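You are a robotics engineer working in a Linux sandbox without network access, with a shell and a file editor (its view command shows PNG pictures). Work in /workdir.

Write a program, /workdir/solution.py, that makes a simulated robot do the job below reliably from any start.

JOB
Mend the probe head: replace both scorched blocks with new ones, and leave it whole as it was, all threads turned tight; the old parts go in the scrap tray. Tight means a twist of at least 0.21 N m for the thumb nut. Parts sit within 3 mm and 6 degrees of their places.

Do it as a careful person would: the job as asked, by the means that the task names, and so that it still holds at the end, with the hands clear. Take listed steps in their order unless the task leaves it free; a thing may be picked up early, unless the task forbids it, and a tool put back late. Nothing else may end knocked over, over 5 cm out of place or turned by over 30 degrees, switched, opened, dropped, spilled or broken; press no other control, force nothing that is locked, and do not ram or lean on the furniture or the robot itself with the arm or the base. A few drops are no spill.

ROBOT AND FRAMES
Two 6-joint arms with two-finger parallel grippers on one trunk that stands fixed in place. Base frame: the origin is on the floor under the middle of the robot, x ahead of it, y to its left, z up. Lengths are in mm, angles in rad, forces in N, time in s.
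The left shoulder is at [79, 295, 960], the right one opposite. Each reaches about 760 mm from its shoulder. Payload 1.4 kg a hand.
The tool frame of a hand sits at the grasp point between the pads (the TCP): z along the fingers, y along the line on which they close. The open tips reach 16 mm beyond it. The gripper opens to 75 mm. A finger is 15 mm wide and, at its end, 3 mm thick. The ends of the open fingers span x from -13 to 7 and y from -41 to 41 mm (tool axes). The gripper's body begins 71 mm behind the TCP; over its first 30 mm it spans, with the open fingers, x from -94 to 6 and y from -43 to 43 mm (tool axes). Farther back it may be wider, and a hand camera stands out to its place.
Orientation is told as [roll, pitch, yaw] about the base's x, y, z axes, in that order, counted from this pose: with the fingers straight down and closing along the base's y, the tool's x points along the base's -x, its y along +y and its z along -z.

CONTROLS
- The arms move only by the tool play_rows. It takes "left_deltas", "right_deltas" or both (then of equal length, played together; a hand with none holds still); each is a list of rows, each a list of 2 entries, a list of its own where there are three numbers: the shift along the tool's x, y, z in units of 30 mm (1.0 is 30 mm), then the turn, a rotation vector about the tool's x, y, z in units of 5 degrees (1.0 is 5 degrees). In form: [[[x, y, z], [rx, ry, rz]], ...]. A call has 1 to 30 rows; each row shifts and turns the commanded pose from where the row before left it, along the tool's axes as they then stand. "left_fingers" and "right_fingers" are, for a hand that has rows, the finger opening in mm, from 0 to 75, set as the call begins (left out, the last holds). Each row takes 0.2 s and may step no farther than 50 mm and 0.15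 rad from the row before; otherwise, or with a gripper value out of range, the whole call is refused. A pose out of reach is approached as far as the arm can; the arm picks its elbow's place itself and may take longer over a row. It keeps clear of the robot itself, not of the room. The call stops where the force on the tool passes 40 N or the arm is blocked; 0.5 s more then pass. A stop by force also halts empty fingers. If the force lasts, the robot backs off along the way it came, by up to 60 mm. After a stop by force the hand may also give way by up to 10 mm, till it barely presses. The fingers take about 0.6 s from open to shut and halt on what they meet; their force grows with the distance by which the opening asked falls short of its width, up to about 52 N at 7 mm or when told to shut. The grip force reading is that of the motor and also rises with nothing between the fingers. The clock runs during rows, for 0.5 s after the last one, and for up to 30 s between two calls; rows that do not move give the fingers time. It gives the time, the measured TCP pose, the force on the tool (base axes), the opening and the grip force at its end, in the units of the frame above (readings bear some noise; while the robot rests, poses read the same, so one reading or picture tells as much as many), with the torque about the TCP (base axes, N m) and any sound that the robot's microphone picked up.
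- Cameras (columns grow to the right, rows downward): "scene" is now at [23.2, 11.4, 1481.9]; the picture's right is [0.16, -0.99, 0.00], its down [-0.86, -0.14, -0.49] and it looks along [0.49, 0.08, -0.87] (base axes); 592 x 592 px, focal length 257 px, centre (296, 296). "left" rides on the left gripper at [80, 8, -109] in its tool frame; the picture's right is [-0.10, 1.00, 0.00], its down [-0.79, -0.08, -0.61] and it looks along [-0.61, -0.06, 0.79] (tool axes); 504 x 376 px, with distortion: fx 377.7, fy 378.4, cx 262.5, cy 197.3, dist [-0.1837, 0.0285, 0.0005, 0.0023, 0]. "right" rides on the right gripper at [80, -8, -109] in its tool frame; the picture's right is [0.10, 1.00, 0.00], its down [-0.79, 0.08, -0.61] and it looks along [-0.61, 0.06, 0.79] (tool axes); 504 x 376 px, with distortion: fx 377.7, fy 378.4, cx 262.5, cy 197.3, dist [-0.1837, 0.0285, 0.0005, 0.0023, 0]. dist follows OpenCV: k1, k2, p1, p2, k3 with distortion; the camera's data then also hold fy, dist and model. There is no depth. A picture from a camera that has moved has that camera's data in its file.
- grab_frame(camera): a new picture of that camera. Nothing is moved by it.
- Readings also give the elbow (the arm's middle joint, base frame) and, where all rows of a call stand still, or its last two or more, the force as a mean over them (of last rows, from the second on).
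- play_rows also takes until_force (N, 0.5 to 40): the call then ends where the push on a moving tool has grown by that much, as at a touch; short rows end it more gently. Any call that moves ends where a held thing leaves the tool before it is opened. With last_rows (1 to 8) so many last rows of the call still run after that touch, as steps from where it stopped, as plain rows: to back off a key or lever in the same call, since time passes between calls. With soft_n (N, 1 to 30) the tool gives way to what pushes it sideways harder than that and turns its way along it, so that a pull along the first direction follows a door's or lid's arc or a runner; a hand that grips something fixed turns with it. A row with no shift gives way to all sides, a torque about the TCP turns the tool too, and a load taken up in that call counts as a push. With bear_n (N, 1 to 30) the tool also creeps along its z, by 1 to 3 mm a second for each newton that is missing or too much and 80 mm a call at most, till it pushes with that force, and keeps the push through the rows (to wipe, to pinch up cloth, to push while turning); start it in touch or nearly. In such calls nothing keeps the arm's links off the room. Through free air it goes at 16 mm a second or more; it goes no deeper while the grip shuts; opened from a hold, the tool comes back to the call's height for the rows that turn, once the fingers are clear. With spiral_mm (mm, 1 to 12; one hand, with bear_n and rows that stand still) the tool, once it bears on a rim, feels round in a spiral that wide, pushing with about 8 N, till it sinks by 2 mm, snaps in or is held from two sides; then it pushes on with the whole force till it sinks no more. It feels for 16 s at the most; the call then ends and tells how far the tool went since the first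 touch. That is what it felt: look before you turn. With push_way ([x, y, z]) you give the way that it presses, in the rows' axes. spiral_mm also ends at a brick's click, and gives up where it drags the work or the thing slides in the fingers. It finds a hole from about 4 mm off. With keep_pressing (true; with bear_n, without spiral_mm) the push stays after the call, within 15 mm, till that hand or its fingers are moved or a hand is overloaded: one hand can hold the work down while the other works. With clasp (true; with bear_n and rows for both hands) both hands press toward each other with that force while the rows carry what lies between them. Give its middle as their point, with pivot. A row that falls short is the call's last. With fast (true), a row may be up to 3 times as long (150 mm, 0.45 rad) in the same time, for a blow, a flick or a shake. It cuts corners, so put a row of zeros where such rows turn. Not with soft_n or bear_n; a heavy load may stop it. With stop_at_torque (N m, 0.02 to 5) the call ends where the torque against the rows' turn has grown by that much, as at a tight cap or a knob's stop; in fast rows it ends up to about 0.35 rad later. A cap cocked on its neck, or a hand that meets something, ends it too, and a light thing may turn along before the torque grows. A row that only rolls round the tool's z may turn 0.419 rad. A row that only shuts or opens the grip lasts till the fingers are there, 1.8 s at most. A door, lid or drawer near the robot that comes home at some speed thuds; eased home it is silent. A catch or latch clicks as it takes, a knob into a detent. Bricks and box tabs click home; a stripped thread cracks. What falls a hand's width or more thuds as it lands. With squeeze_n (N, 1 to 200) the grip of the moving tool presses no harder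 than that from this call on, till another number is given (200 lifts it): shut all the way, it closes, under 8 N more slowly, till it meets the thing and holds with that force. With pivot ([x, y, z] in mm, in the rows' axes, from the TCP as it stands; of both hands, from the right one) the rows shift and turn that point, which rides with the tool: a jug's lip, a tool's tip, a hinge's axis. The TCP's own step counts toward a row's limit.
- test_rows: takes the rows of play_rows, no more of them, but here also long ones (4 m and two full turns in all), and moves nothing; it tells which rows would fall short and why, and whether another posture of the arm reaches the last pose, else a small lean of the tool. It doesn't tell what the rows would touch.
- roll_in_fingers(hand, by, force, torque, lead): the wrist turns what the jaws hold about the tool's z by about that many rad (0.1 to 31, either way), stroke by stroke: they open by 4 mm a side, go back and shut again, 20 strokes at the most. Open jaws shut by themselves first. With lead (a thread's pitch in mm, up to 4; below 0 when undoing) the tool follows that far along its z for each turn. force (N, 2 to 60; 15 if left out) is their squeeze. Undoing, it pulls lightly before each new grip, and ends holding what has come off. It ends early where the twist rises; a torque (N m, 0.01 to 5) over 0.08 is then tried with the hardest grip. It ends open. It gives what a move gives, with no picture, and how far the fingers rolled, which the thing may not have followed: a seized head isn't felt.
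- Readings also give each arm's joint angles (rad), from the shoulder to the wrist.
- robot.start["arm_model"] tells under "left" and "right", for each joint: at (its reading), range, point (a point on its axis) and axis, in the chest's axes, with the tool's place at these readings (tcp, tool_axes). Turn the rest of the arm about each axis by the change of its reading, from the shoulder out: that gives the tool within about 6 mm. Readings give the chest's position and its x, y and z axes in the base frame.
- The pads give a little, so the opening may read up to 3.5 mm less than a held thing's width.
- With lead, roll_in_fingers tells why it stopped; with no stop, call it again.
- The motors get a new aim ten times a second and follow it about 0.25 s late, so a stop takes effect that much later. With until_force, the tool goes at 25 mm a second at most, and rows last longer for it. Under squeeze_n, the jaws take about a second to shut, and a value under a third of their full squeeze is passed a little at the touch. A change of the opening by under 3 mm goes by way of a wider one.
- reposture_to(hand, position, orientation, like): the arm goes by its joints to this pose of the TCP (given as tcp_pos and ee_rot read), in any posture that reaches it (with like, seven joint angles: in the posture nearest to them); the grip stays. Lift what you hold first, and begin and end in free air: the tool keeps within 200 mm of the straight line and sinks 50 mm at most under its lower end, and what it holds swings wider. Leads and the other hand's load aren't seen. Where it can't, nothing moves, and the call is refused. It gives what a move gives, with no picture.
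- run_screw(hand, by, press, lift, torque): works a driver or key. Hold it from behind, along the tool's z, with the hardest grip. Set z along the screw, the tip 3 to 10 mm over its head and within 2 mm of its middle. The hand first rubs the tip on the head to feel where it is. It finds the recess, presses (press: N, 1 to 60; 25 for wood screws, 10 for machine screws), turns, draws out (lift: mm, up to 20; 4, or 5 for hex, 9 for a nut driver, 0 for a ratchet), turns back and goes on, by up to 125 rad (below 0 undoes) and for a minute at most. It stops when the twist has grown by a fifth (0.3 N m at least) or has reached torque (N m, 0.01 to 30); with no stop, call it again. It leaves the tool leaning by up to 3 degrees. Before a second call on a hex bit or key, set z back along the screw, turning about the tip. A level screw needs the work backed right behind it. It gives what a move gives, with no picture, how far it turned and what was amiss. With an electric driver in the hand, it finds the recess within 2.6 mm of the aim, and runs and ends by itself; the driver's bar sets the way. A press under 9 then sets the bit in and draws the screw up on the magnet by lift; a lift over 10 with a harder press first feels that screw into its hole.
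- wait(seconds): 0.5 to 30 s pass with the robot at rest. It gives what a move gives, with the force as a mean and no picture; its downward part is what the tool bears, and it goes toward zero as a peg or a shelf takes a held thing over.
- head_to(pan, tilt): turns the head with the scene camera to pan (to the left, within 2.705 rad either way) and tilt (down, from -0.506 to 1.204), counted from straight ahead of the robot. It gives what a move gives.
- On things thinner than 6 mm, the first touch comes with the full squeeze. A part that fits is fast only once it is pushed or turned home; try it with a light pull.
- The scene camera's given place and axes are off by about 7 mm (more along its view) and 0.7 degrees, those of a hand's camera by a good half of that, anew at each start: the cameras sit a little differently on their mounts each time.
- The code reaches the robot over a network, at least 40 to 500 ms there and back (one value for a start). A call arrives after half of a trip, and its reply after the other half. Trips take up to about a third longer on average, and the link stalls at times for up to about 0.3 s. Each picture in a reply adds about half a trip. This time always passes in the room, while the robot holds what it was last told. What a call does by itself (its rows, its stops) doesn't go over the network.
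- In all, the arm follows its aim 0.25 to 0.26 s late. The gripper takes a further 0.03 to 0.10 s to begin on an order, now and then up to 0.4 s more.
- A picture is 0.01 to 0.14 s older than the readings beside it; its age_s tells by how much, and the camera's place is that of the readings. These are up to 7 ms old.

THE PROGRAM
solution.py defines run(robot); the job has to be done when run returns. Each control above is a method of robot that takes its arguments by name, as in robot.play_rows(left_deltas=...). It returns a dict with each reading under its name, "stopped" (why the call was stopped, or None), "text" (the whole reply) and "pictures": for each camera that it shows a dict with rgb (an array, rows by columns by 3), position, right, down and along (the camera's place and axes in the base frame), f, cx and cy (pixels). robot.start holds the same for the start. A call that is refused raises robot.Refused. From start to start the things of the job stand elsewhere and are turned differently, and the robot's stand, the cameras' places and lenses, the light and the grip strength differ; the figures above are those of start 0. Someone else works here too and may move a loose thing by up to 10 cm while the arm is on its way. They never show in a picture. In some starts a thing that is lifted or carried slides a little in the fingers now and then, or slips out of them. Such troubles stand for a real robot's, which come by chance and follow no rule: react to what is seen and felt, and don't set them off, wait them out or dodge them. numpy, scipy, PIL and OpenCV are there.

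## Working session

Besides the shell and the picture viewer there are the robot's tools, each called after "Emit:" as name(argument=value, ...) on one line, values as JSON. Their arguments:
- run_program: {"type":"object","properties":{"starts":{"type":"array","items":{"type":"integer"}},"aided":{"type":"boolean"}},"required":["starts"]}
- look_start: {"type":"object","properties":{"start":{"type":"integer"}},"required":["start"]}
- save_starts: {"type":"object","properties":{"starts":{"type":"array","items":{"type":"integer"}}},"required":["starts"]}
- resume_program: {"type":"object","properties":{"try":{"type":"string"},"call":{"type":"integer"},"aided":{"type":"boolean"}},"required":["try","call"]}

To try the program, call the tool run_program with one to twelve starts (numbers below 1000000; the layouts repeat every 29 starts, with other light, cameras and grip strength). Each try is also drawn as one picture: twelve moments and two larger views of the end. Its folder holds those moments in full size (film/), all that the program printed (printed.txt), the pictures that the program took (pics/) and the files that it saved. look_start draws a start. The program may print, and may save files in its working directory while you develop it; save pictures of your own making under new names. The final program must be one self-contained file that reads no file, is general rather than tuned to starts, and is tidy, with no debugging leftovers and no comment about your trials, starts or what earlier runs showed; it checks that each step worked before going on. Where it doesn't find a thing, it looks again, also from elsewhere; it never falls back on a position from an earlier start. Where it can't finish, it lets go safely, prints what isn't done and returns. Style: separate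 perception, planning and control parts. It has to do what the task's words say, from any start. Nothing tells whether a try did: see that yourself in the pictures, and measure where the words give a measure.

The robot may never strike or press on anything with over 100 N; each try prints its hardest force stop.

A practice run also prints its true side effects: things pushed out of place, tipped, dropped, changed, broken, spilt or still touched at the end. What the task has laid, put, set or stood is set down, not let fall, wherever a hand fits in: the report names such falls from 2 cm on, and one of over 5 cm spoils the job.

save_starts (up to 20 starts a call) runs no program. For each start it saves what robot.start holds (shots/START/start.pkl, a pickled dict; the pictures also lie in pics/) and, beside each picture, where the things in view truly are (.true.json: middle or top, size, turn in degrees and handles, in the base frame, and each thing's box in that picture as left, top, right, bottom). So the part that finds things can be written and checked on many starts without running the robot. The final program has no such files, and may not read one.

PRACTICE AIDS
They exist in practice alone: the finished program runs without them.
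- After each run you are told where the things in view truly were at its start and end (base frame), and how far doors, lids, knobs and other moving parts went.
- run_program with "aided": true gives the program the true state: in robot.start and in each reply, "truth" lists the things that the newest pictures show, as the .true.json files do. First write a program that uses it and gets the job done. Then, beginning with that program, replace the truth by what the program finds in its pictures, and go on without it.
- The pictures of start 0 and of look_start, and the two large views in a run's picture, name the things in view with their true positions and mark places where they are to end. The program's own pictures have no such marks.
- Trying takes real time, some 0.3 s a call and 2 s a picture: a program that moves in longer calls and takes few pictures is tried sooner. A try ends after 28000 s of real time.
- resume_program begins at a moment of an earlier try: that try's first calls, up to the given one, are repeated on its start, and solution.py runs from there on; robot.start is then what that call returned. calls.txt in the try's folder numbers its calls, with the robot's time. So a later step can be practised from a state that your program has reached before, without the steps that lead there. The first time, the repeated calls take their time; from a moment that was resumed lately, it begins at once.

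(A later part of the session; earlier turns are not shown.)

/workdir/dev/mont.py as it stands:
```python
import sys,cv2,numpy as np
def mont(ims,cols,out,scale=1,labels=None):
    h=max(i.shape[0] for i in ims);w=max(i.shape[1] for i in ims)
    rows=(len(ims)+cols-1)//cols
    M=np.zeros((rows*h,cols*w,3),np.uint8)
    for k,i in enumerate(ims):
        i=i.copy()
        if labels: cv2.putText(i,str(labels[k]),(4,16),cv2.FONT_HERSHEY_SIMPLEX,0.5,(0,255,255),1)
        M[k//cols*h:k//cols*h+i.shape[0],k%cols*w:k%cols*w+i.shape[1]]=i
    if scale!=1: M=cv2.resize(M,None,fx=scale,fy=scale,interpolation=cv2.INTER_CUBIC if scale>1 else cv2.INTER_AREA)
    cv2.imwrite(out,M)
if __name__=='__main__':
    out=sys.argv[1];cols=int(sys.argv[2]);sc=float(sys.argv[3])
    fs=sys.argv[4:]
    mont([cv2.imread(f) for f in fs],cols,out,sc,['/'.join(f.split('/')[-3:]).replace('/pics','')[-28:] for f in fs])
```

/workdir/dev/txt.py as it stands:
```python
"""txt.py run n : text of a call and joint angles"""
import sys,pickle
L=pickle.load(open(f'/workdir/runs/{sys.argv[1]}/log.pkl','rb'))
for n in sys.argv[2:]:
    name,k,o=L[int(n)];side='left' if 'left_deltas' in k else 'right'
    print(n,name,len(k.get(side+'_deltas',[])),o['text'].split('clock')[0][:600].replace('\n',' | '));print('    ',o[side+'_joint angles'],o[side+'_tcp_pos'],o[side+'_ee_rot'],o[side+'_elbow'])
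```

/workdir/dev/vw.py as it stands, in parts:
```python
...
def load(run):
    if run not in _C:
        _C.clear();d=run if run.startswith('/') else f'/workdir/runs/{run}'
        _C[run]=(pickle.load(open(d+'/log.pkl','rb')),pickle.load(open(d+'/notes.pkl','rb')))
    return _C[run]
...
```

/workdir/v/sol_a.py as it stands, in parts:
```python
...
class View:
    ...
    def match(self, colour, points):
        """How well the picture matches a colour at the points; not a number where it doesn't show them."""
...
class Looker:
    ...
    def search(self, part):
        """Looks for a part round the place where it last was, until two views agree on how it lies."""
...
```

```bash
cd /workdir; dev/tv 019_start46 218 233 | cut -c1-170; python dev/txt.py 019_start46 224 225 227; dev/tv 019_start51 177 212 | cut -c1-170; python dev/txt.py 019_start51 187 188 207 208
```

```text
[217] LOOK r look_with_load<put_down<set_aside<fetch fixed=True [2.4 2.2 -0.5] [0.27 0.21 -0.12] tilt 36
 hold (array([-1.5, 0.2, 0.4]), array([0.1, 0.1, 0.1])) 
[218] r move<put_down tcp [-177.9 -101.5 37] lag [1.2 0.2 -0.4] [0.1 -0.2 0.5] F [0 0 1] Tz -0.02 w 28.9 load [-180.7 -97.1 7.4] 
[219] r sink<put_down tcp [-177.6 -101.3 29.6] lag [0.9 0.1 -0.4] [0.1 -0.2 0.4] F [0 -1 3] Tz -0.01 w 28.9 load [-180.4 -96.9 -0.1] 
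[220] r sink<put_down tcp [-177.8 -101.3 28.8] lag [1 -0.1 -2.2] [0.1 -0.2 0.4] F [-3 -4 12] Tz 0.01 w 28.9 load [-180.6 -96.8 -0.8] 
[221] r sink<put_down tcp [-177.7 -101 28.1] lag [0.7 -0.2 -4] [-0.1 -0.2 0.3] F [-4 -8 20] Tz -0.05 w 28.9 load [-180.5 -96.5 -1.5] 
[222] r let_go<put_down tcp [-178.2 -100.3 28.7] lag [0.6 -1 -1.7] [-0.3 -0.1 0.4] F [-1 -4 11] Tz -0.01 w 28.9 
[223] r set_fingers<let_go f=38 tcp [-177 -100.2 27.6] lag [-0.4 -0.3 -0.5] [-0.2 -0.2 0.3] F [-1 -1 2] Tz -0.02 w 37.7 
[224] r let_go<put_down tcp [-178.6 -99.7 55.9] lag [0.1 -1.2 1.1] [-0.4 -0.1 0] F [0 0 -2] Tz 0.01 w 37.7 
[225] r travel<pick f=36 tcp [-181.5 -97.3 88.6] lag [0 0 0] [0 0 0] F [-1 0 0] Tz 0.0 w 35.5 the pose is out of reach
TROUBLE the right hand was stopped: the pose is out of reach
[226] r come_clear tcp [-181.9 -96 110.1] lag [-1 -0.7 3.5] [0.1 0 0] F [0 0 -1] Tz -0.01 w 35.5 
STEP fit the spare block 2 from call 226 t 434.0
[227] r travel<pick f=36 tcp [-179.6 -94.6 87.8] lag [0 0 0] [0 0 0] F [0 -1 0] Tz 0.0 w 35.5 the pose is out of reach
TROUBLE the right hand was stopped: the pose is out of reach
[228] r come_clear tcp [-180.6 -94.8 111] lag [0.5 -0.1 1.8] [0 0 -0.1] F [0 1 -1] Tz 0.0 w 35.5 
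224 play_rows 4 
     [0.998, 0.393, 0.0, 2.346, -0.258, 1.395, -0.293] [255.6, 34.1, 787.1] [-0.058, -0.681, 1.374] [124.8, -197.9, 1204.2]
225 play_rows 19 
     [1.164, 0.525, 0.0, 1.845, 0.698, 1.574, -1.756] [255.2, 42.6, 815.9] [-0.072, 0.017, 2.92] [120.1, -160.0, 1188.1]
227 play_rows 6 
     [1.159, 0.539, 0.0, 1.827, 0.712, 1.58, -1.768] [258.5, 43.1, 815.0] [-0.061, 0.021, 2.927] [122.0, -158.1, 1186.9]
STEP scrap the block from socket 3 from call 179 t 397.2
[180] r park<travel tcp [68 -388.5 269.2] lag [-1.9 2.3 0.8] [0 -0.1 -0.5] F [1 0 0] Tz 0.0 w 31.8 
[181] l travel<pick f=36 tcp [14.6 -0.7 75.6] lag [0 1 -2.6] [0.2 0.5 0.7] F [1 -1 1] Tz -0.03 w 35.3 
[183] LOOK l make_sure_of<pick<fetch<scrap fixed=True [0.9 2.3 -0.8] [0.06 0.26 0.25] tilt 10
[184] l move<take f=36 tcp [15.3 0.1 67.8] lag [0.6 -0.7 -1.6] [-0.1 0.1 0.5] F [-3 3 1] Tz 0.01 w 35.3 
[185] l take<pick tcp [15.6 -0.5 38] lag [1 0.7 -3] [0.1 0.3 0.3] F [-1 0 1] Tz -0.02 w 35.3 
[186] l set_fingers<take f=0 tcp [15.6 0.2 37.7] lag [0.5 0.2 -2.6] [0 0.4 0.4] F [0 0 3] Tz -0.02 w 23.1 
[187] l take<pick tcp [16.1 0.3 57.2] lag [0 0 1.8] [0 0.4 0.4] F [3 -2 -1] Tz 0.0 w 23.1 load [19.5 0.3 27.6] 
[188] l travel<put_down tcp [-221.8 -86.3 96.1] lag [0 0 0] [0 0 0] F [1 0 1] Tz 0.01 w 22.8 load [-219.2 -88.5 66.5] the pose is out of reach
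TROUBLE the left hand was stopped: the pose is out of reach
[189] l come_clear tcp [-220.8 -86.8 118.2] lag [-0.6 0.4 2.7] [0 0 0.2] F [0 -1 -1] Tz 0.0 w 22.8 load [-218.2 -89 88.6] 
STEP set the block from socket 3 down from call 189 t 425.7
[190] l travel<put_down tcp [-221.8 139.4 46.9] lag [0 2.4 0.7] [0.1 0 0.5] F [-1 1 2] Tz -0.01 w 22.8 load [-223.4 142.4 17.2] 
[192] LOOK l look_with_load<put_down<set_aside fixed=False [-0.2 -0.1 0] [0 0 0] tilt 10
 hold (array([-0.2, 0.2, -0.2]), array([0 , -0.7, 0.1])) 
[193] l move<put_down tcp [-222.2 139.8 35.3] lag [0.3 2 1.2] [-0.2 -0.1 0.3] F [0 0 2] Tz 0.0 w 22.8 load [-224 142.6 5.8] 
[194] l sink<put_down tcp [-222.2 140.2 31.1] lag [0.1 1.8 -0.3] [-0.2 -0.1 0.3] F [-2 0 8] Tz -0.01 w 22.8 load [-224 142.9 1.6] 
[195] l sink<put_down tcp [-222 140.6 30.4] lag [-0.3 1.6 -2.1] [-0.2 -0.1 0.3] F [-2 -1 14] Tz 0.05 w 22.8 load [-223.8 143.4 0.9] 
[196] l sink<put_down tcp [-221.9 139.9 29.8] lag [0.1 2.3 -4] [-0.2 -0.3 0.4] F [-3 0 21] Tz 0.06 w 22.8 load [-223.7 142.6 0.4] 
[197] l let_go<put_down tcp [-221.4 140.2 30.5] lag [-0.4 2.4 -1.7] [-0.2 -0.3 0.4] F [-1 0 16] Tz 0.01 w 22.8 
[198] l set_fingers<let_go f=32 tcp [-222.2 139.5 28.7] lag [0.6 2.4 0.2] [-0.3 -0.5 0.4] F [0 1 2] Tz 0.04 w 31.8 
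[199] l let_go<put_down tcp [-221.6 139.9 56.5] lag [-0.3 1.9 2.1] [-0.2 -0.3 0.4] F [0 -1 -1] Tz 0.0 w 31.8 
STEP scrap the block from socket 3 from call 199 t 442.9
[200] l travel<pick f=36 tcp [-220 137.9 63] lag [-0.6 1 2.2] [0.2 -0.4 0.5] F [1 0 -1] Tz -0.03 w 36.0 
[202] LOOK l make_sure_of<pick<fetch<scrap fixed=False [0.1 0 0] [0 0 0] tilt 10
 see block from socket 3 True [0.8 -1.6 0] -0.9 dz -2.4
[203] l move<take f=36 tcp [-220 138.6 57.9] lag [0.2 1.1 0.4] [0.1 -0.3 0.1] F [-2 1 0] Tz 0.04 w 36.0 
[204] l take<pick tcp [-219.1 138.9 30.1] lag [-0.4 2 -0.6] [0.1 -0.3 0.2] F [-2 1 2] Tz -0.02 w 36.0 
[205] l set_fingers<take f=0 tcp [-219.2 138.7 29.5] lag [-0.2 2.2 -0.1] [0.1 0 0.3] F [1 0 3] Tz 0.01 w 23.1 
[206] l take<pick tcp [-219.1 139.3 45.1] lag [-0.8 1.5 2] [0 0.1 0.2] F [0 0 -2] Tz 0.01 w 23.1 load [-221.1 143.1 15.6] 
[207] l travel<put_down tcp [-207.5 92.4 162.8] lag [0 0 0] [0 0 0] F [-2 2 0] Tz -0.1 w 0.0 load [-208.5 95.7 133.2] stopped in row 10 (left hand): the held 
TROUBLE the block from socket 3 slipped out of the fingers
STEP find the block from socket 3 from call 207 t 459.3
[208] l travel<views_of f=75 tcp [-225.1 104.1 142.3] lag [1.4 -0.1 0] [-0.4 -0.3 0.3] F [0 0 1] Tz -0.02 w 74.9 
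[210] LOOK l views_of<views_round<search fixed=False [0 0 0] [0 0 0] tilt 25
 tray red [2.4 0.5] -1.2
187 play_rows 5 
     [0.705, 0.986, 0.0, 1.147, 0.773, 1.522, -0.028] [430.5, -24.5, 782.2] [-0.042, -0.236, -0.733] [243.0, 143.9, 1106.2]
188 play_rows 20 
     [1.005, 0.101, 0.0, 2.386, 0.433, 1.456, -0.417] [196.5, 81.8, 820.7] [-0.014, -0.25, -1.435] [85.0, 260.9, 1223.0]
207 play_rows 30 
     [0.23, 0.147, 0.0, 2.044, 0.853, 1.67, 1.148] [345.6, 208.9, 883.6] [-0.049, -0.131, 0.925] [117.0, 287.0, 1221.0]
208 play_rows 10 
     [-0.185, 0.098, 0.0, 2.381, 0.588, 1.112, 1.695] [340.4, 237.8, 863.6] [-0.021, 0.464, 1.857] [105.1, 307.9, 1222.9]
```

```bash
cd /workdir; python - <<'E'
import pickle,glob,re
for s,ns in ((33,(141,425,427)),(46,(225,227)),(51,(188,207))):
    L=pickle.load(open(f'/workdir/runs/019_start{s}/log.pkl','rb'))
    for n in ns:
        name,k,o=L[n];side='left' if 'left_deltas' in k else 'right'
        t=[l for l in o['text'].split('\n') if not re.match(r'(left|right|clock|chest|head)[ _:]',l)]
        print(s,n,len(k[side+'_deltas']),' | '.join(t)[:500]);print('    ',o[side+'_joint angles'],o[side+'_tcp_pos'],o[side+'_ee_rot'],o[side+'_elbow'])
E
```

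```text
33 141 13 stops so far: 1 | stopped in row 3 (right hand): the arm was blocked (arm near the robot's body); the commanded pose is now the measured one
     [0.977, 0.597, 0.0, 1.899, 0.592, 1.321, -1.433] [268.2, 6.6, 772.8] [-0.02, -0.255, 2.419] [153.8, -160.1, 1178.0]
33 425 6 stops so far: 1
     [1.063, 0.49, 0.0, 1.983, 0.518, 1.346, -1.082] [235.6, 13.9, 792.7] [-0.029, -0.269, 2.166] [129.9, -173.8, 1192.8]
33 427 3 stops so far: 1
     [1.065, 0.496, 0.0, 1.967, 0.534, 1.346, -1.079] [235.4, 15.0, 793.9] [-0.023, -0.265, 2.161] [131.0, -173.1, 1192.0]
46 225 19 
     [1.164, 0.525, 0.0, 1.845, 0.698, 1.574, -1.756] [255.2, 42.6, 815.9] [-0.072, 0.017, 2.92] [120.1, -160.0, 1188.1]
46 227 6 
     [1.159, 0.539, 0.0, 1.827, 0.712, 1.58, -1.768] [258.5, 43.1, 815.0] [-0.061, 0.021, 2.927] [122.0, -158.1, 1186.9]
51 188 20 
     [1.005, 0.101, 0.0, 2.386, 0.433, 1.456, -0.417] [196.5, 81.8, 820.7] [-0.014, -0.25, -1.435] [85.0, 260.9, 1223.0]
51 207 30 heard: thud | stopped in row 10 (left hand): the held thing left the tool; the commanded pose is now the measured one
     [0.23, 0.147, 0.0, 2.044, 0.853, 1.67, 1.148] [345.6, 208.9, 883.6] [-0.049, -0.131, 0.925] [117.0, 287.0, 1221.0]
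```

View /workdir/runs/019_start46/film.png

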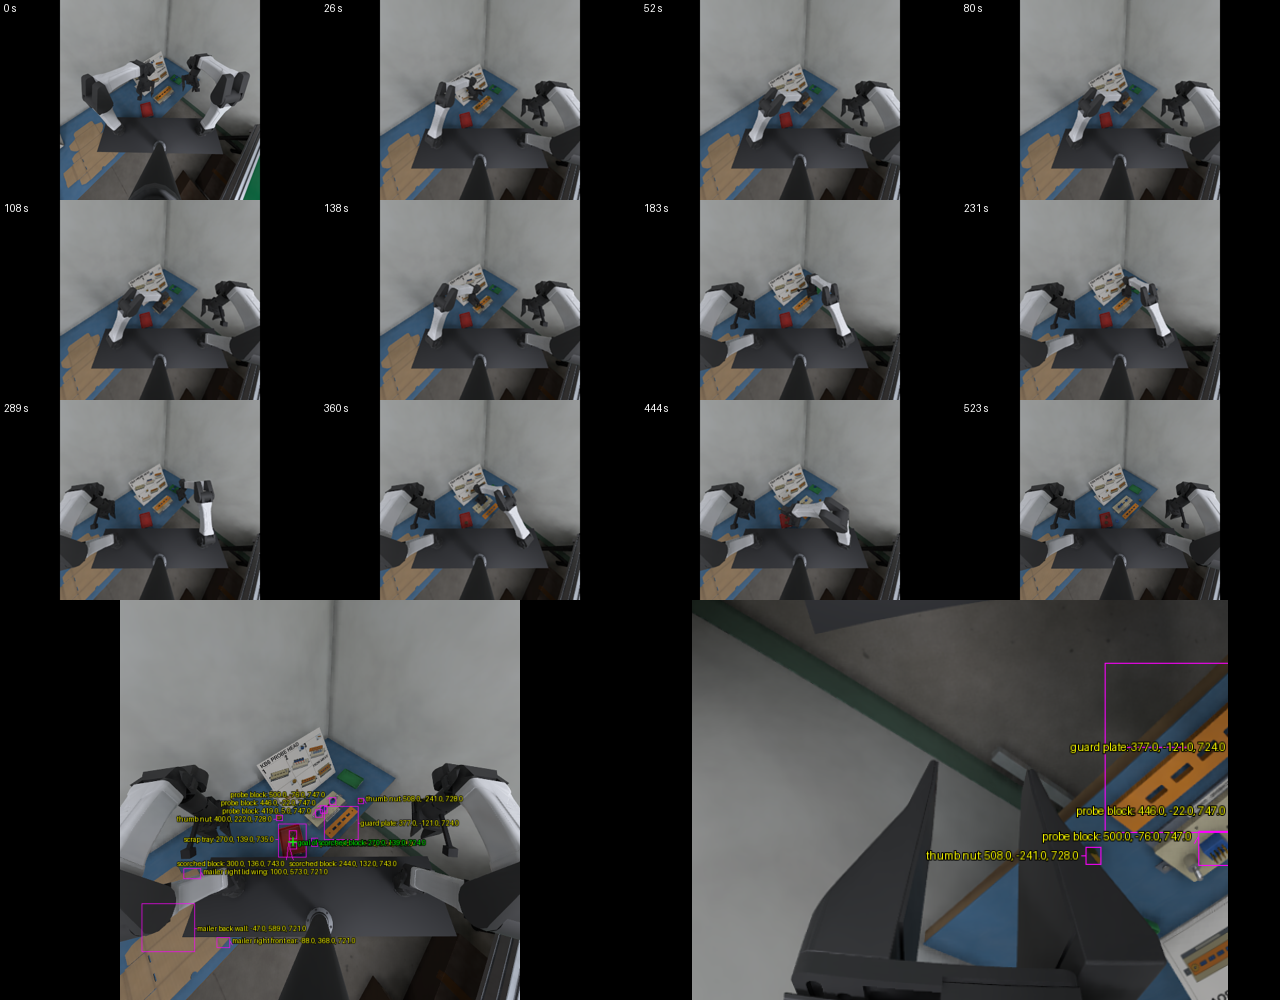

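```bash
cd /workdir; python - <<'E'
import pickle,glob,re
for s in (33,46,51,43,37,48):
    L=pickle.load(open(f'/workdir/runs/019_start{s}/log.pkl','rb'))
    for n,(name,k,o) in enumerate(L):
        if name=='play_rows' and ('out of reach' in o['text'] or 'body' in o['text']):
            side='left' if 'left_deltas' in k else 'right'
            t=[l for l in o['text'].split('\n') if 'reach' in l or 'body' in l]
            print(s,n,len(k[side+'_deltas']),' | '.join(t)[:330],o[side+'_tcp_pos'],o[side+'_ee_rot'])
E
grep -n "^def \|^class " dev/dl.py
```

```text
33 141 13 right hand out of reach, approached as far as the arm can: row 3 (row 3: the arm would meet the robot's body; short by 7.0 mm and 0.0 rad) | stopped in row 3 (right hand): the arm was blocked (arm near the robot's body); the commanded pose is now the measured one [268.2, 6.6, 772.8] [-0.02, -0.255, 2.419]
33 425 6 right hand out of reach, approached as far as the arm can: row 6 (row 6: the arm would meet the robot's body; short by 8.0 mm and 0.0 rad) [235.6, 13.9, 792.7] [-0.029, -0.269, 2.166]
33 427 3 right hand out of reach, approached as far as the arm can: row 3 (row 3: the arm would meet the robot's body; short by 7.0 mm and 0.0 rad) [235.4, 15.0, 793.9] [-0.023, -0.265, 2.161]
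33 429 3 right hand out of reach, approached as far as the arm can: row 3 (row 3: the arm would meet the robot's body; short by 7.0 mm and 0.0 rad) [235.4, 13.9, 793.3] [-0.023, -0.265, 2.161]
33 431 3 right hand out of reach, approached as far as the arm can: row 2 (row 2: the arm would meet the robot's body; short by 5.0 mm and 0.0 rad) [235.2, 12.8, 793.4] [-0.021, -0.265, 2.158]
33 433 3 right hand out of reach, approached as far as the arm can: row 2 (row 2: the arm would meet the robot's body; short by 4.0 mm and 0.0 rad) [235.0, 14.5, 793.5] [-0.023, -0.265, 2.16]
46 225 19 right hand out of reach, approached as far as the arm can: row 18 (row 18: the arm would meet the robot's body; short by 12.0 mm and 0.0 rad) [255.2, 42.6, 815.9] [-0.072, 0.017, 2.92]
46 227 6 right hand out of reach, approached as far as the arm can: row 5 (row 5: the arm would meet the robot's body; short by 15.0 mm and 0.0 rad) [258.5, 43.1, 815.0] [-0.061, 0.021, 2.927]
46 229 6 right hand out of reach, approached as far as the arm can: row 5 (row 5: the arm would meet the robot's body; short by 14.0 mm and 0.0 rad) [257.1, 42.3, 814.2] [-0.059, 0.021, 2.929]
46 231 5 right hand out of reach, approached as far as the arm can: row 4 (row 4: the arm would meet the robot's body; short by 11.0 mm and 0.0 rad) [258.5, 42.1, 815.1] [-0.07, 0.021, 2.925]
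46 233 5 right hand out of reach, approached as far as the arm can: row 4 (row 4: the arm would meet the robot's body; short by 13.0 mm and 0.0 rad) [257.4, 41.9, 816.3] [-0.063, 0.019, 2.927]
51 188 20 left hand out of reach, approached as far as the arm can: row 19 (row 19: the arm would meet the robot's body; short by 16.0 mm and 0.0 rad) [196.5, 81.8, 820.7] [-0.014, -0.25, -1.435]
51 222 4 left hand out of reach, approached as far as the arm can: row 3 (row 3: the arm would meet the robot's body; short by 13.0 mm and 0.0 rad) [196.9, 79.2, 812.1] [-0.012, -0.072, -1.491]
51 241 4 left hand out of reach, approached as far as the arm can: row 3 (row 3: the arm would meet the robot's body; short by 16.0 mm and 0.0 rad) [195.0, 75.6, 816.1] [-0.017, -0.068, -1.461]
51 263 4 left hand out of reach, approached as far as the arm can: row 2 (row 2: the arm would meet the robot's body; short by 3.0 mm and 0.0 rad) [195.1, 77.3, 818.9] [-0.011, -0.072, -1.461]
8:def readpose(o,h): return pose(o[h+'_tcp_pos'],Rotation.from_euler('xyz',o[h+'_ee_rot']).as_matrix()@FINGERS_DOWN)
9:def draw(pic,items,scale=2,gamma=0.7):
17:def logpics(run):
24:def load_ck(path):
```

```bash
cd /workdir; dev/tv 019_start37 148 176 | cut -c1-190; dev/tv 019_start43 155 184 | cut -c1-190;  dev/tv 019_start48 170 186 | cut -c1-190
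```

```text
[150] l swing<swing_back f=41 tcp [87.6 3.9 71.1] lag [0.6 -0.5 0.3] [-0.1 0.1 -0.1] F [-4 2 0] Tz 0.04 w 40.9 
[152] LOOK l see_nut<unscrew fixed=True [0.3 -0.1 0.8] [-0.08 -0.13 0.02] tilt 35
 rise 7.4 reckoned 7.4
[153] l swing<stroke f=20 tcp [90.1 -7.2 71.6] lag [1.1 1.1 0.1] [0.5 -0.4 0.9] F [-5 4 0] Tz -0.02 w 26.9 
[154] l comes_up<unscrew tcp [89.9 -6.6 73.1] lag [0.8 0.5 4.1] [0.5 -0.4 0.9] F [-2 0 -2] Tz -0.04 w 26.9 
[155] l comes_up<unscrew tcp [87.1 -6.6 77.9] lag [2.7 -1.5 5.9] [0.2 -0.8 0.8] F [-2 2 -2] Tz 0.01 w 26.9 
[156] l set_fingers<unscrew f=0 tcp [87.7 -6.7 78.9] lag [2.4 -1 4.9] [0.2 -0.8 0.8] F [-1 1 -1] Tz -0.02 w 26.9 load [92.3 -0.2 56] 
[158] l travel<put_down tcp [-305.6 112.7 39.8] lag [1.4 -1 1.2] [0 -0.6 0.3] F [0 -1 0] Tz 0.01 w 26.9 load [-301.8 119.5 16.8] 
[160] LOOK l look_with_load<put_down<set_aside<unscrew fixed=False [-0.1 0 0] [0 0 0] tilt 34
 hold (array([0.6, -0.1, 1]), array([0 , 0.3, 0])) 
[161] l move<put_down tcp [-305.7 112 30.3] lag [1.7 -0.6 0.9] [0.1 -0.9 0.4] F [0 0 0] Tz 0.05 w 26.9 load [-301.8 118.9 6.2] 
[162] l sink<put_down tcp [-306.2 112.8 24.1] lag [1.7 -1.5 0.8] [0 -0.8 0.1] F [0 0 1] Tz 0.0 w 26.9 load [-302.3 119.7 0] 
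[163] l sink<put_down tcp [-306.8 113.4 22.5] lag [1.7 -2.3 -0.1] [0 -0.8 0.1] F [-7 -1 15] Tz -0.02 w 26.9 load [-302.8 120.3 -1.6] 
[164] l sink<put_down tcp [-306.3 113.2 21.4] lag [1.5 -1.8 -1.5] [0 -0.8 0.3] F [-14 -3 32] Tz 0.02 w 26.9 load [-302.3 120.1 -2.8] 
[165] l sink<put_down tcp [-306 113.1 22] lag [0 0 0] [0 0 0] F [-7 -2 18] Tz -0.04 w 26.9 load [-302 120 -2.1] stopped in row 1 (left hand): the force 
TROUBLE the left hand was stopped: stopped in row 1 (left hand): the force on the tool passed its limit at 43 N (the readings are from after the stop); the commanded pose is now the measured
[166] l come_clear tcp [-308.4 110.7 42.5] lag [2.9 -0.2 4.8] [0.1 -0.6 -0.2] F [1 0 -3] Tz 0.0 w 26.9 load [-304.6 117.4 18.3] 
STEP set the right thumb nut down from call 166 t 336.0
[167] l travel<put_down tcp [-306 109.4 37.7] lag [3.8 1.1 4.4] [0.2 -0.7 0.1] F [0 1 1] Tz -0.05 w 26.9 load [-302 116.3 13.6] 
[169] LOOK l look_with_load<put_down<set_aside fixed=False [-0.1 -0.4 0] [0.01 0 0] tilt 34
 hold (array([0.6, -0.1, 0.9]), array([-0.1, 0.3, 0.1])) 
[170] l move<put_down tcp [-305.6 110.3 27.8] lag [2.9 0.9 3.3] [0.1 -0.7 0.1] F [-1 1 0] Tz -0.03 w 26.9 load [-301.6 117.1 3.8] 
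[171] l sink<put_down tcp [-306.1 110.7 23.9] lag [3.1 0.2 3.3] [0.1 -0.7 0] F [0 0 1] Tz -0.01 w 26.9 load [-302.2 117.5 -0.1] 
[172] l sink<put_down tcp [-306.1 110.9 22.4] lag [3 0.1 2.3] [0.1 -0.7 0] F [-9 -3 19] Tz -0.03 w 26.9 load [-302.2 117.7 -1.6] 
[173] l sink<put_down tcp [-306.2 111 21.5] lag [3 0 0.7] [0.1 -0.7 -0.1] F [-14 -4 32] Tz 0.04 w 26.9 load [-302.2 117.8 -2.5] 
[174] l sink<put_down tcp [-306.2 111 21.9] lag [0 0 0] [0 0 0] F [-8 -3 21] Tz -0.01 w 26.9 load [-302.2 117.8 -2.2] stopped in row 1 (left hand): the force 
TROUBLE the left hand was stopped: stopped in row 1 (left hand): the force on the tool passed its limit at 43 N (the readings are from after the stop); the commanded pose is now the measured
[175] l come_clear tcp [-308.1 108.6 43.9] lag [2.5 0.1 3.3] [0.2 -0.5 0] F [0 0 -1] Tz 0.02 w 26.9 load [-304.2 115.3 19.8] 
STEP set the right thumb nut down from call 175 t 344.6
STEP scrap the block from socket 1 from call 158 t 360.9
[159] l travel<pick f=36 tcp [-57.6 0.3 72] lag [-0.4 0 0.6] [-0.4 -0.1 0.8] F [1 -2 -1] Tz -0.05 w 35.9 
[161] LOOK l make_sure_of<pick<fetch<scrap fixed=True [-1 0.4 -0.2] [-0.07 0.11 -0.23] tilt 0
[162] l move<take f=36 tcp [-56.7 0.4 67.2] lag [-1.2 0.6 -1.7] [0.1 0.4 0.5] F [-1 0 1] Tz -0.01 w 35.9 
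[163] l take<pick tcp [-57.6 0.5 37.1] lag [-0.5 0.2 -2.7] [0.1 0.3 0.4] F [0 1 1] Tz -0.03 w 35.9 
[164] l set_fingers<take f=0 tcp [-57.6 0.2 36.7] lag [-0.3 0.4 -2.3] [0.1 0.3 0.4] F [0 -1 2] Tz -0.03 w 23.0 
[165] l take<pick tcp [-57.4 -0.4 57.4] lag [-0.1 0.8 1] [0.1 0.3 0.5] F [1 0 -1] Tz -0.02 w 23.0 load [-56.8 -0.4 28.7] 
[166] l travel<put_down tcp [-242 6.6 68.5] lag [-1.2 0.7 0.1] [0.1 0.4 0.4] F [-1 0 0] Tz -0.02 w 23.0 load [-242.1 7.2 39.8] 
[168] LOOK l look_with_load<put_down<scrap fixed=True [-0.4 -1.1 -0.5] [-0.06 0.08 -0.09] tilt 0
 hold (array([0.6, 0.1, 0.2]), array([0 , 0.1, 0])) 
 tray red [4.1 6.4] -0.4
[169] l move<put_down tcp [-244.8 15 39.8] lag [-1.1 -0.2 0.1] [0.1 0 -0.2] F [0 -1 2] Tz 0.02 w 23.0 load [-244.8 15.1 10.9] 
[170] l sink<put_down tcp [-244.5 15 33.8] lag [-1.3 0.1 -0.7] [0.1 -0.2 -0.1] F [-2 2 12] Tz -0.01 w 23.0 load [-244.6 14.9 4.9] 
[171] l sink<put_down tcp [-245.1 14.2 32.7] lag [-0.3 0.3 -2.1] [0.3 -0.6 0.1] F [-2 6 28] Tz 0.01 w 23.0 load [-245.2 13.9 3.8] 
[172] l sink<put_down tcp [-246.4 12.7 31.7] lag [1.7 0.4 -3.5] [0.4 -1 0.1] F [0 4 30] Tz 0.03 w 23.0 load [-246.7 12.3 2.8] 
[173] l sink<put_down tcp [-244.5 13.3 32.9] lag [0 0 0] [0 0 0] F [0 4 27] Tz 0.0 w 23.0 load [-244.6 12.8 4] stopped in row 1 (left hand): the force 
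TROUBLE the left hand was stopped: stopped in row 1 (left hand): the force on the tool passed its limit at 51 N (the readings are from after the stop); the commanded pose is now the measured
[174] l come_clear tcp [-246.5 11.2 56.2] lag [2.8 -0.1 1.7] [0 -0.5 -0.1] F [-2 0 0] Tz 0.04 w 23.0 load [-246.8 10.5 27.3] 
STEP set the block from socket 1 down from call 174 t 388.9
[175] l travel<put_down tcp [-62.5 -122.2 44.2] lag [3.3 -0.1 2.7] [-0.1 -0.5 -0.3] F [0 0 1] Tz 0.03 w 23.0 load [-62.6 -122.3 15.3] 
[177] LOOK l look_with_load<put_down<set_aside fixed=True [1.1 -0.3 1] [-0.21 0.16 -0.1] tilt 1
 hold (array([0.5, 0 , 0.4]), array([0 , 0.3, -0.1])) 
[178] l move<put_down tcp [-62.9 -121.5 33.8] lag [3.1 -0.8 2.3] [0 -0.8 -0.1] F [0 0 0] Tz 0.01 w 23.0 load [-63 -121.8 4.7] 
[179] l sink<put_down tcp [-63 -121.3 29.5] lag [3 -1 1.9] [0 -0.8 -0.3] F [0 0 2] Tz 0.02 w 23.0 load [-63.1 -121.6 0.4] 
[180] l sink<put_down tcp [-63 -121.3 29] lag [3 -1 -0.1] [-0.2 -0.9 -0.3] F [-2 2 7] Tz -0.02 w 23.0 load [-63.2 -121.5 -0.1] 
[181] l sink<put_down tcp [-63.1 -121.2 28.6] lag [3 -1.2 -2.2] [-0.3 -0.9 -0.3] F [-2 3 11] Tz -0.02 w 23.0 load [-63.4 -121.4 -0.5] 
[182] l let_go<put_down tcp [-63.1 -121.6 29.1] lag [3.3 -0.9 0.3] [-0.2 -0.8 -0.1] F [-1 0 7] Tz 0.02 w 23.0 
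[183] l set_fingers<let_go f=32 tcp [-63.4 -121.6 27.4] lag [3.5 -1.1 2] [-0.1 -0.7 -0.2] F [0 0 0] Tz 0.01 w 31.9 
[184] l let_go<put_down tcp [-62.8 -121.8 55] lag [3.1 -0.7 4.4] [0 -0.6 -0.2] F [0 0 0] Tz 0.02 w 31.9 
STEP scrap the block from socket 1 from call 184 t 406.0
[174] l set_fingers<take f=0 tcp [-59.2 0.1 35.5] lag [-0.2 0.1 -0.9] [0.2 0.2 0.2] F [-1 1 2] Tz 0.01 w 22.9 
[175] l take<pick tcp [-58.7 0.2 56.4] lag [-0.6 0.2 2.1] [0.2 0.2 0.2] F [0 0 -1] Tz -0.03 w 22.9 load [-56.6 0.2 28.9] 
[176] l travel<put_down tcp [-265.6 -35.4 66.4] lag [-0.9 0.4 1.1] [0 0.1 0.1] F [0 0 1] Tz -0.04 w 22.9 load [-263.8 -36.6 39] 
[178] LOOK l look_with_load<put_down<scrap fixed=True [0.7 -1.8 -0.3] [0.2 0.04 0.04] tilt 0
 hold (array([0 , -0.1, 0.3]), array([0.1, -0.1, -0.1])) 
 tray red [1.7 4.6] -0.3
[179] l move<put_down tcp [-268.1 -31.5 38.5] lag [-0.1 0.5 0.2] [-0.1 0 -0.1] F [0 0 2] Tz 0.0 w 22.9 load [-266.4 -32.6 10.8] 
[180] l sink<put_down tcp [-267.4 -31 32] lag [-0.9 0.7 0] [-0.1 0 -0.2] F [0 0 2] Tz 0.0 w 22.9 load [-265.7 -32.1 4.2] 
[181] l sink<put_down tcp [-268.3 -30.2 31] lag [-0.8 -0.4 -1.5] [-0.2 -0.2 -0.1] F [-2 -2 16] Tz 0.01 w 22.9 load [-266.6 -31.4 3.2] 
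[182] l sink<put_down tcp [-270.1 -30.6 29.9] lag [0.8 -1.4 -3.1] [-0.5 -0.7 -0.2] F [-2 -2 29] Tz -0.04 w 22.9 load [-268.8 -31.9 2.2] 
[183] l sink<put_down tcp [-272.9 -30.7 28.7] lag [2.9 -3.3 -4.5] [-1.1 -1 -0.2] F [-2 -4 32] Tz -0.02 w 22.9 load [-271.9 -31.9 0.9] 
[184] l sink<put_down tcp [-269.8 -29.7 30.7] lag [0 0 0] [0 0 0] F [0 -4 23] Tz -0.02 w 22.9 load [-268.7 -30.6 2.9] stopped in row 1 (left hand): the force 
TROUBLE the left hand was stopped: stopped in row 1 (left hand): the force on the tool passed its limit at 48 N (the readings are from after the stop); the commanded pose is now the measured
[185] l come_clear tcp [-273.3 -30.2 52.9] lag [2.7 -2.1 2.5] [-0.1 -0.6 -0.1] F [0 0 0] Tz -0.01 w 22.9 load [-272.5 -31.3 25.1] 
STEP set the block from socket 1 down from call 185 t 352.1
[186] l travel<put_down tcp [-139.2 -111.3 43.4] lag [3.8 -2.1 2.3] [-0.1 -0.5 0] F [1 0 1] Tz -0.01 w 22.9 load [-139.4 -109.4 15.7] 
[188] LOOK l look_with_load<put_down<set_aside fixed=True [1 0.6 0.3] [-0.01 0.11 -0.18] tilt 1
```

```bash
cd /workdir; cat > dev/stats.py <<'E'
import sys,glob,re,numpy as np
from collections import Counter
F=[]
for d in sorted(sum((glob.glob(f'/workdir/runs/{a}*') for a in sys.argv[1:]),[])):
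    step='';out=[];c=Counter();tw=[]
    for l in open(d+'/trace.txt'):
        if l.startswith('STEP'):
            if c: out.append(step+':'+','.join(f'{k}{v}' for k,v in c.items()))
            step=' '.join(l.split()[1:4:2]);c=Counter()
        if 'circle_round' in l: c['circ']+=1
        if ' nudge<lift_off' in l: c['lift']+=1
        if 'swing<put_on' in l: c['on']+=1
        if 'set_fingers<tighten' in l and 'f=0' in l: c['tight']+=1
        if 'SLID' in l: c['SLID']+=1
        if l.startswith('TROUBLE'): c['TROUBLE']+=1
        m=re.search(r' F \[([^\]]*)\]',l)
        if m and re.search(r' (travel|move)<(put_down|align|take)|nudge<align',l): F.append([float(x) for x in m.group(1).split()])
    print(d.split('/')[-1],' | '.join(o for o in out if not o.endswith('on1,tight1')))
F=np.array(F);print(len(F),np.percentile(F[:,2],[0,1,5,50,95,99,100]))
E
python dev/stats.py 019 018 017
```

```text
017_start16 fit spare:TROUBLE1 | fit spare:TROUBLE1 | fit spare:TROUBLE1
017_start2 unscrew left:TROUBLE1 | stand left:TROUBLE1 | stand left:TROUBLE1 | stand left:TROUBLE1 | stand left:TROUBLE1 | stand left:TROUBLE1 | screw left:TROUBLE1 | screw left:TROUBLE1 | screw left:TROUBLE1 | screw left:TROUBLE1 | screw left:TROUBLE1
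017_start34 scrap block:TROUBLE1 | scrap block:TROUBLE1 | fit spare:circ3 | put guard:circ2
017_start52 unscrew left:TROUBLE1 | stand left:TROUBLE1 | stand left:TROUBLE1 | stand left:TROUBLE1 | stand left:TROUBLE1 | stand left:TROUBLE1 | screw left:TROUBLE1 | screw left:TROUBLE1 | screw left:TROUBLE1 | screw left:TROUBLE1 | screw left:TROUBLE1
018_start2 stand left:TROUBLE1 | fit spare:circ1
019_start29 
019_start30 
019_start33 take guard:TROUBLE1 | put guard:circ1 | screw right:TROUBLE1 | screw right:TROUBLE1 | screw right:TROUBLE1 | screw right:TROUBLE1 | screw right:TROUBLE1
019_start37 unscrew right:TROUBLE1 | set right:TROUBLE1 | set right:TROUBLE1 | set right:TROUBLE1 | set right:TROUBLE1 | set right:TROUBLE1 | lay right:TROUBLE1
019_start39 
019_start41 screw left:circ9,lift2,on2,tight1
019_start43 scrap block:TROUBLE1 | scrap block:TROUBLE1 | scrap block:TROUBLE1 | scrap block:TROUBLE1 | scrap block:TROUBLE1 | scrap block:TROUBLE1 | scrap block:TROUBLE1 | scrap block:TROUBLE1 | scrap block:TROUBLE1 | scrap block:TROUBLE1 | put guard:TROUBLE1
019_start46 fit spare:TROUBLE1 | fit spare:TROUBLE1 | fit spare:TROUBLE1 | fit spare:TROUBLE1 | fit spare:TROUBLE1
019_start48 scrap block:TROUBLE1 | scrap block:SLID1
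019_start50 
019_start51 scrap block:TROUBLE1 | scrap block:TROUBLE1 | scrap block:TROUBLE1 | set block:TROUBLE1 | scrap block:TROUBLE1 | scrap block:TROUBLE1
019_start81 
566 [-2.   -1.35 -1.    0.    2.    2.    3.  ]
```

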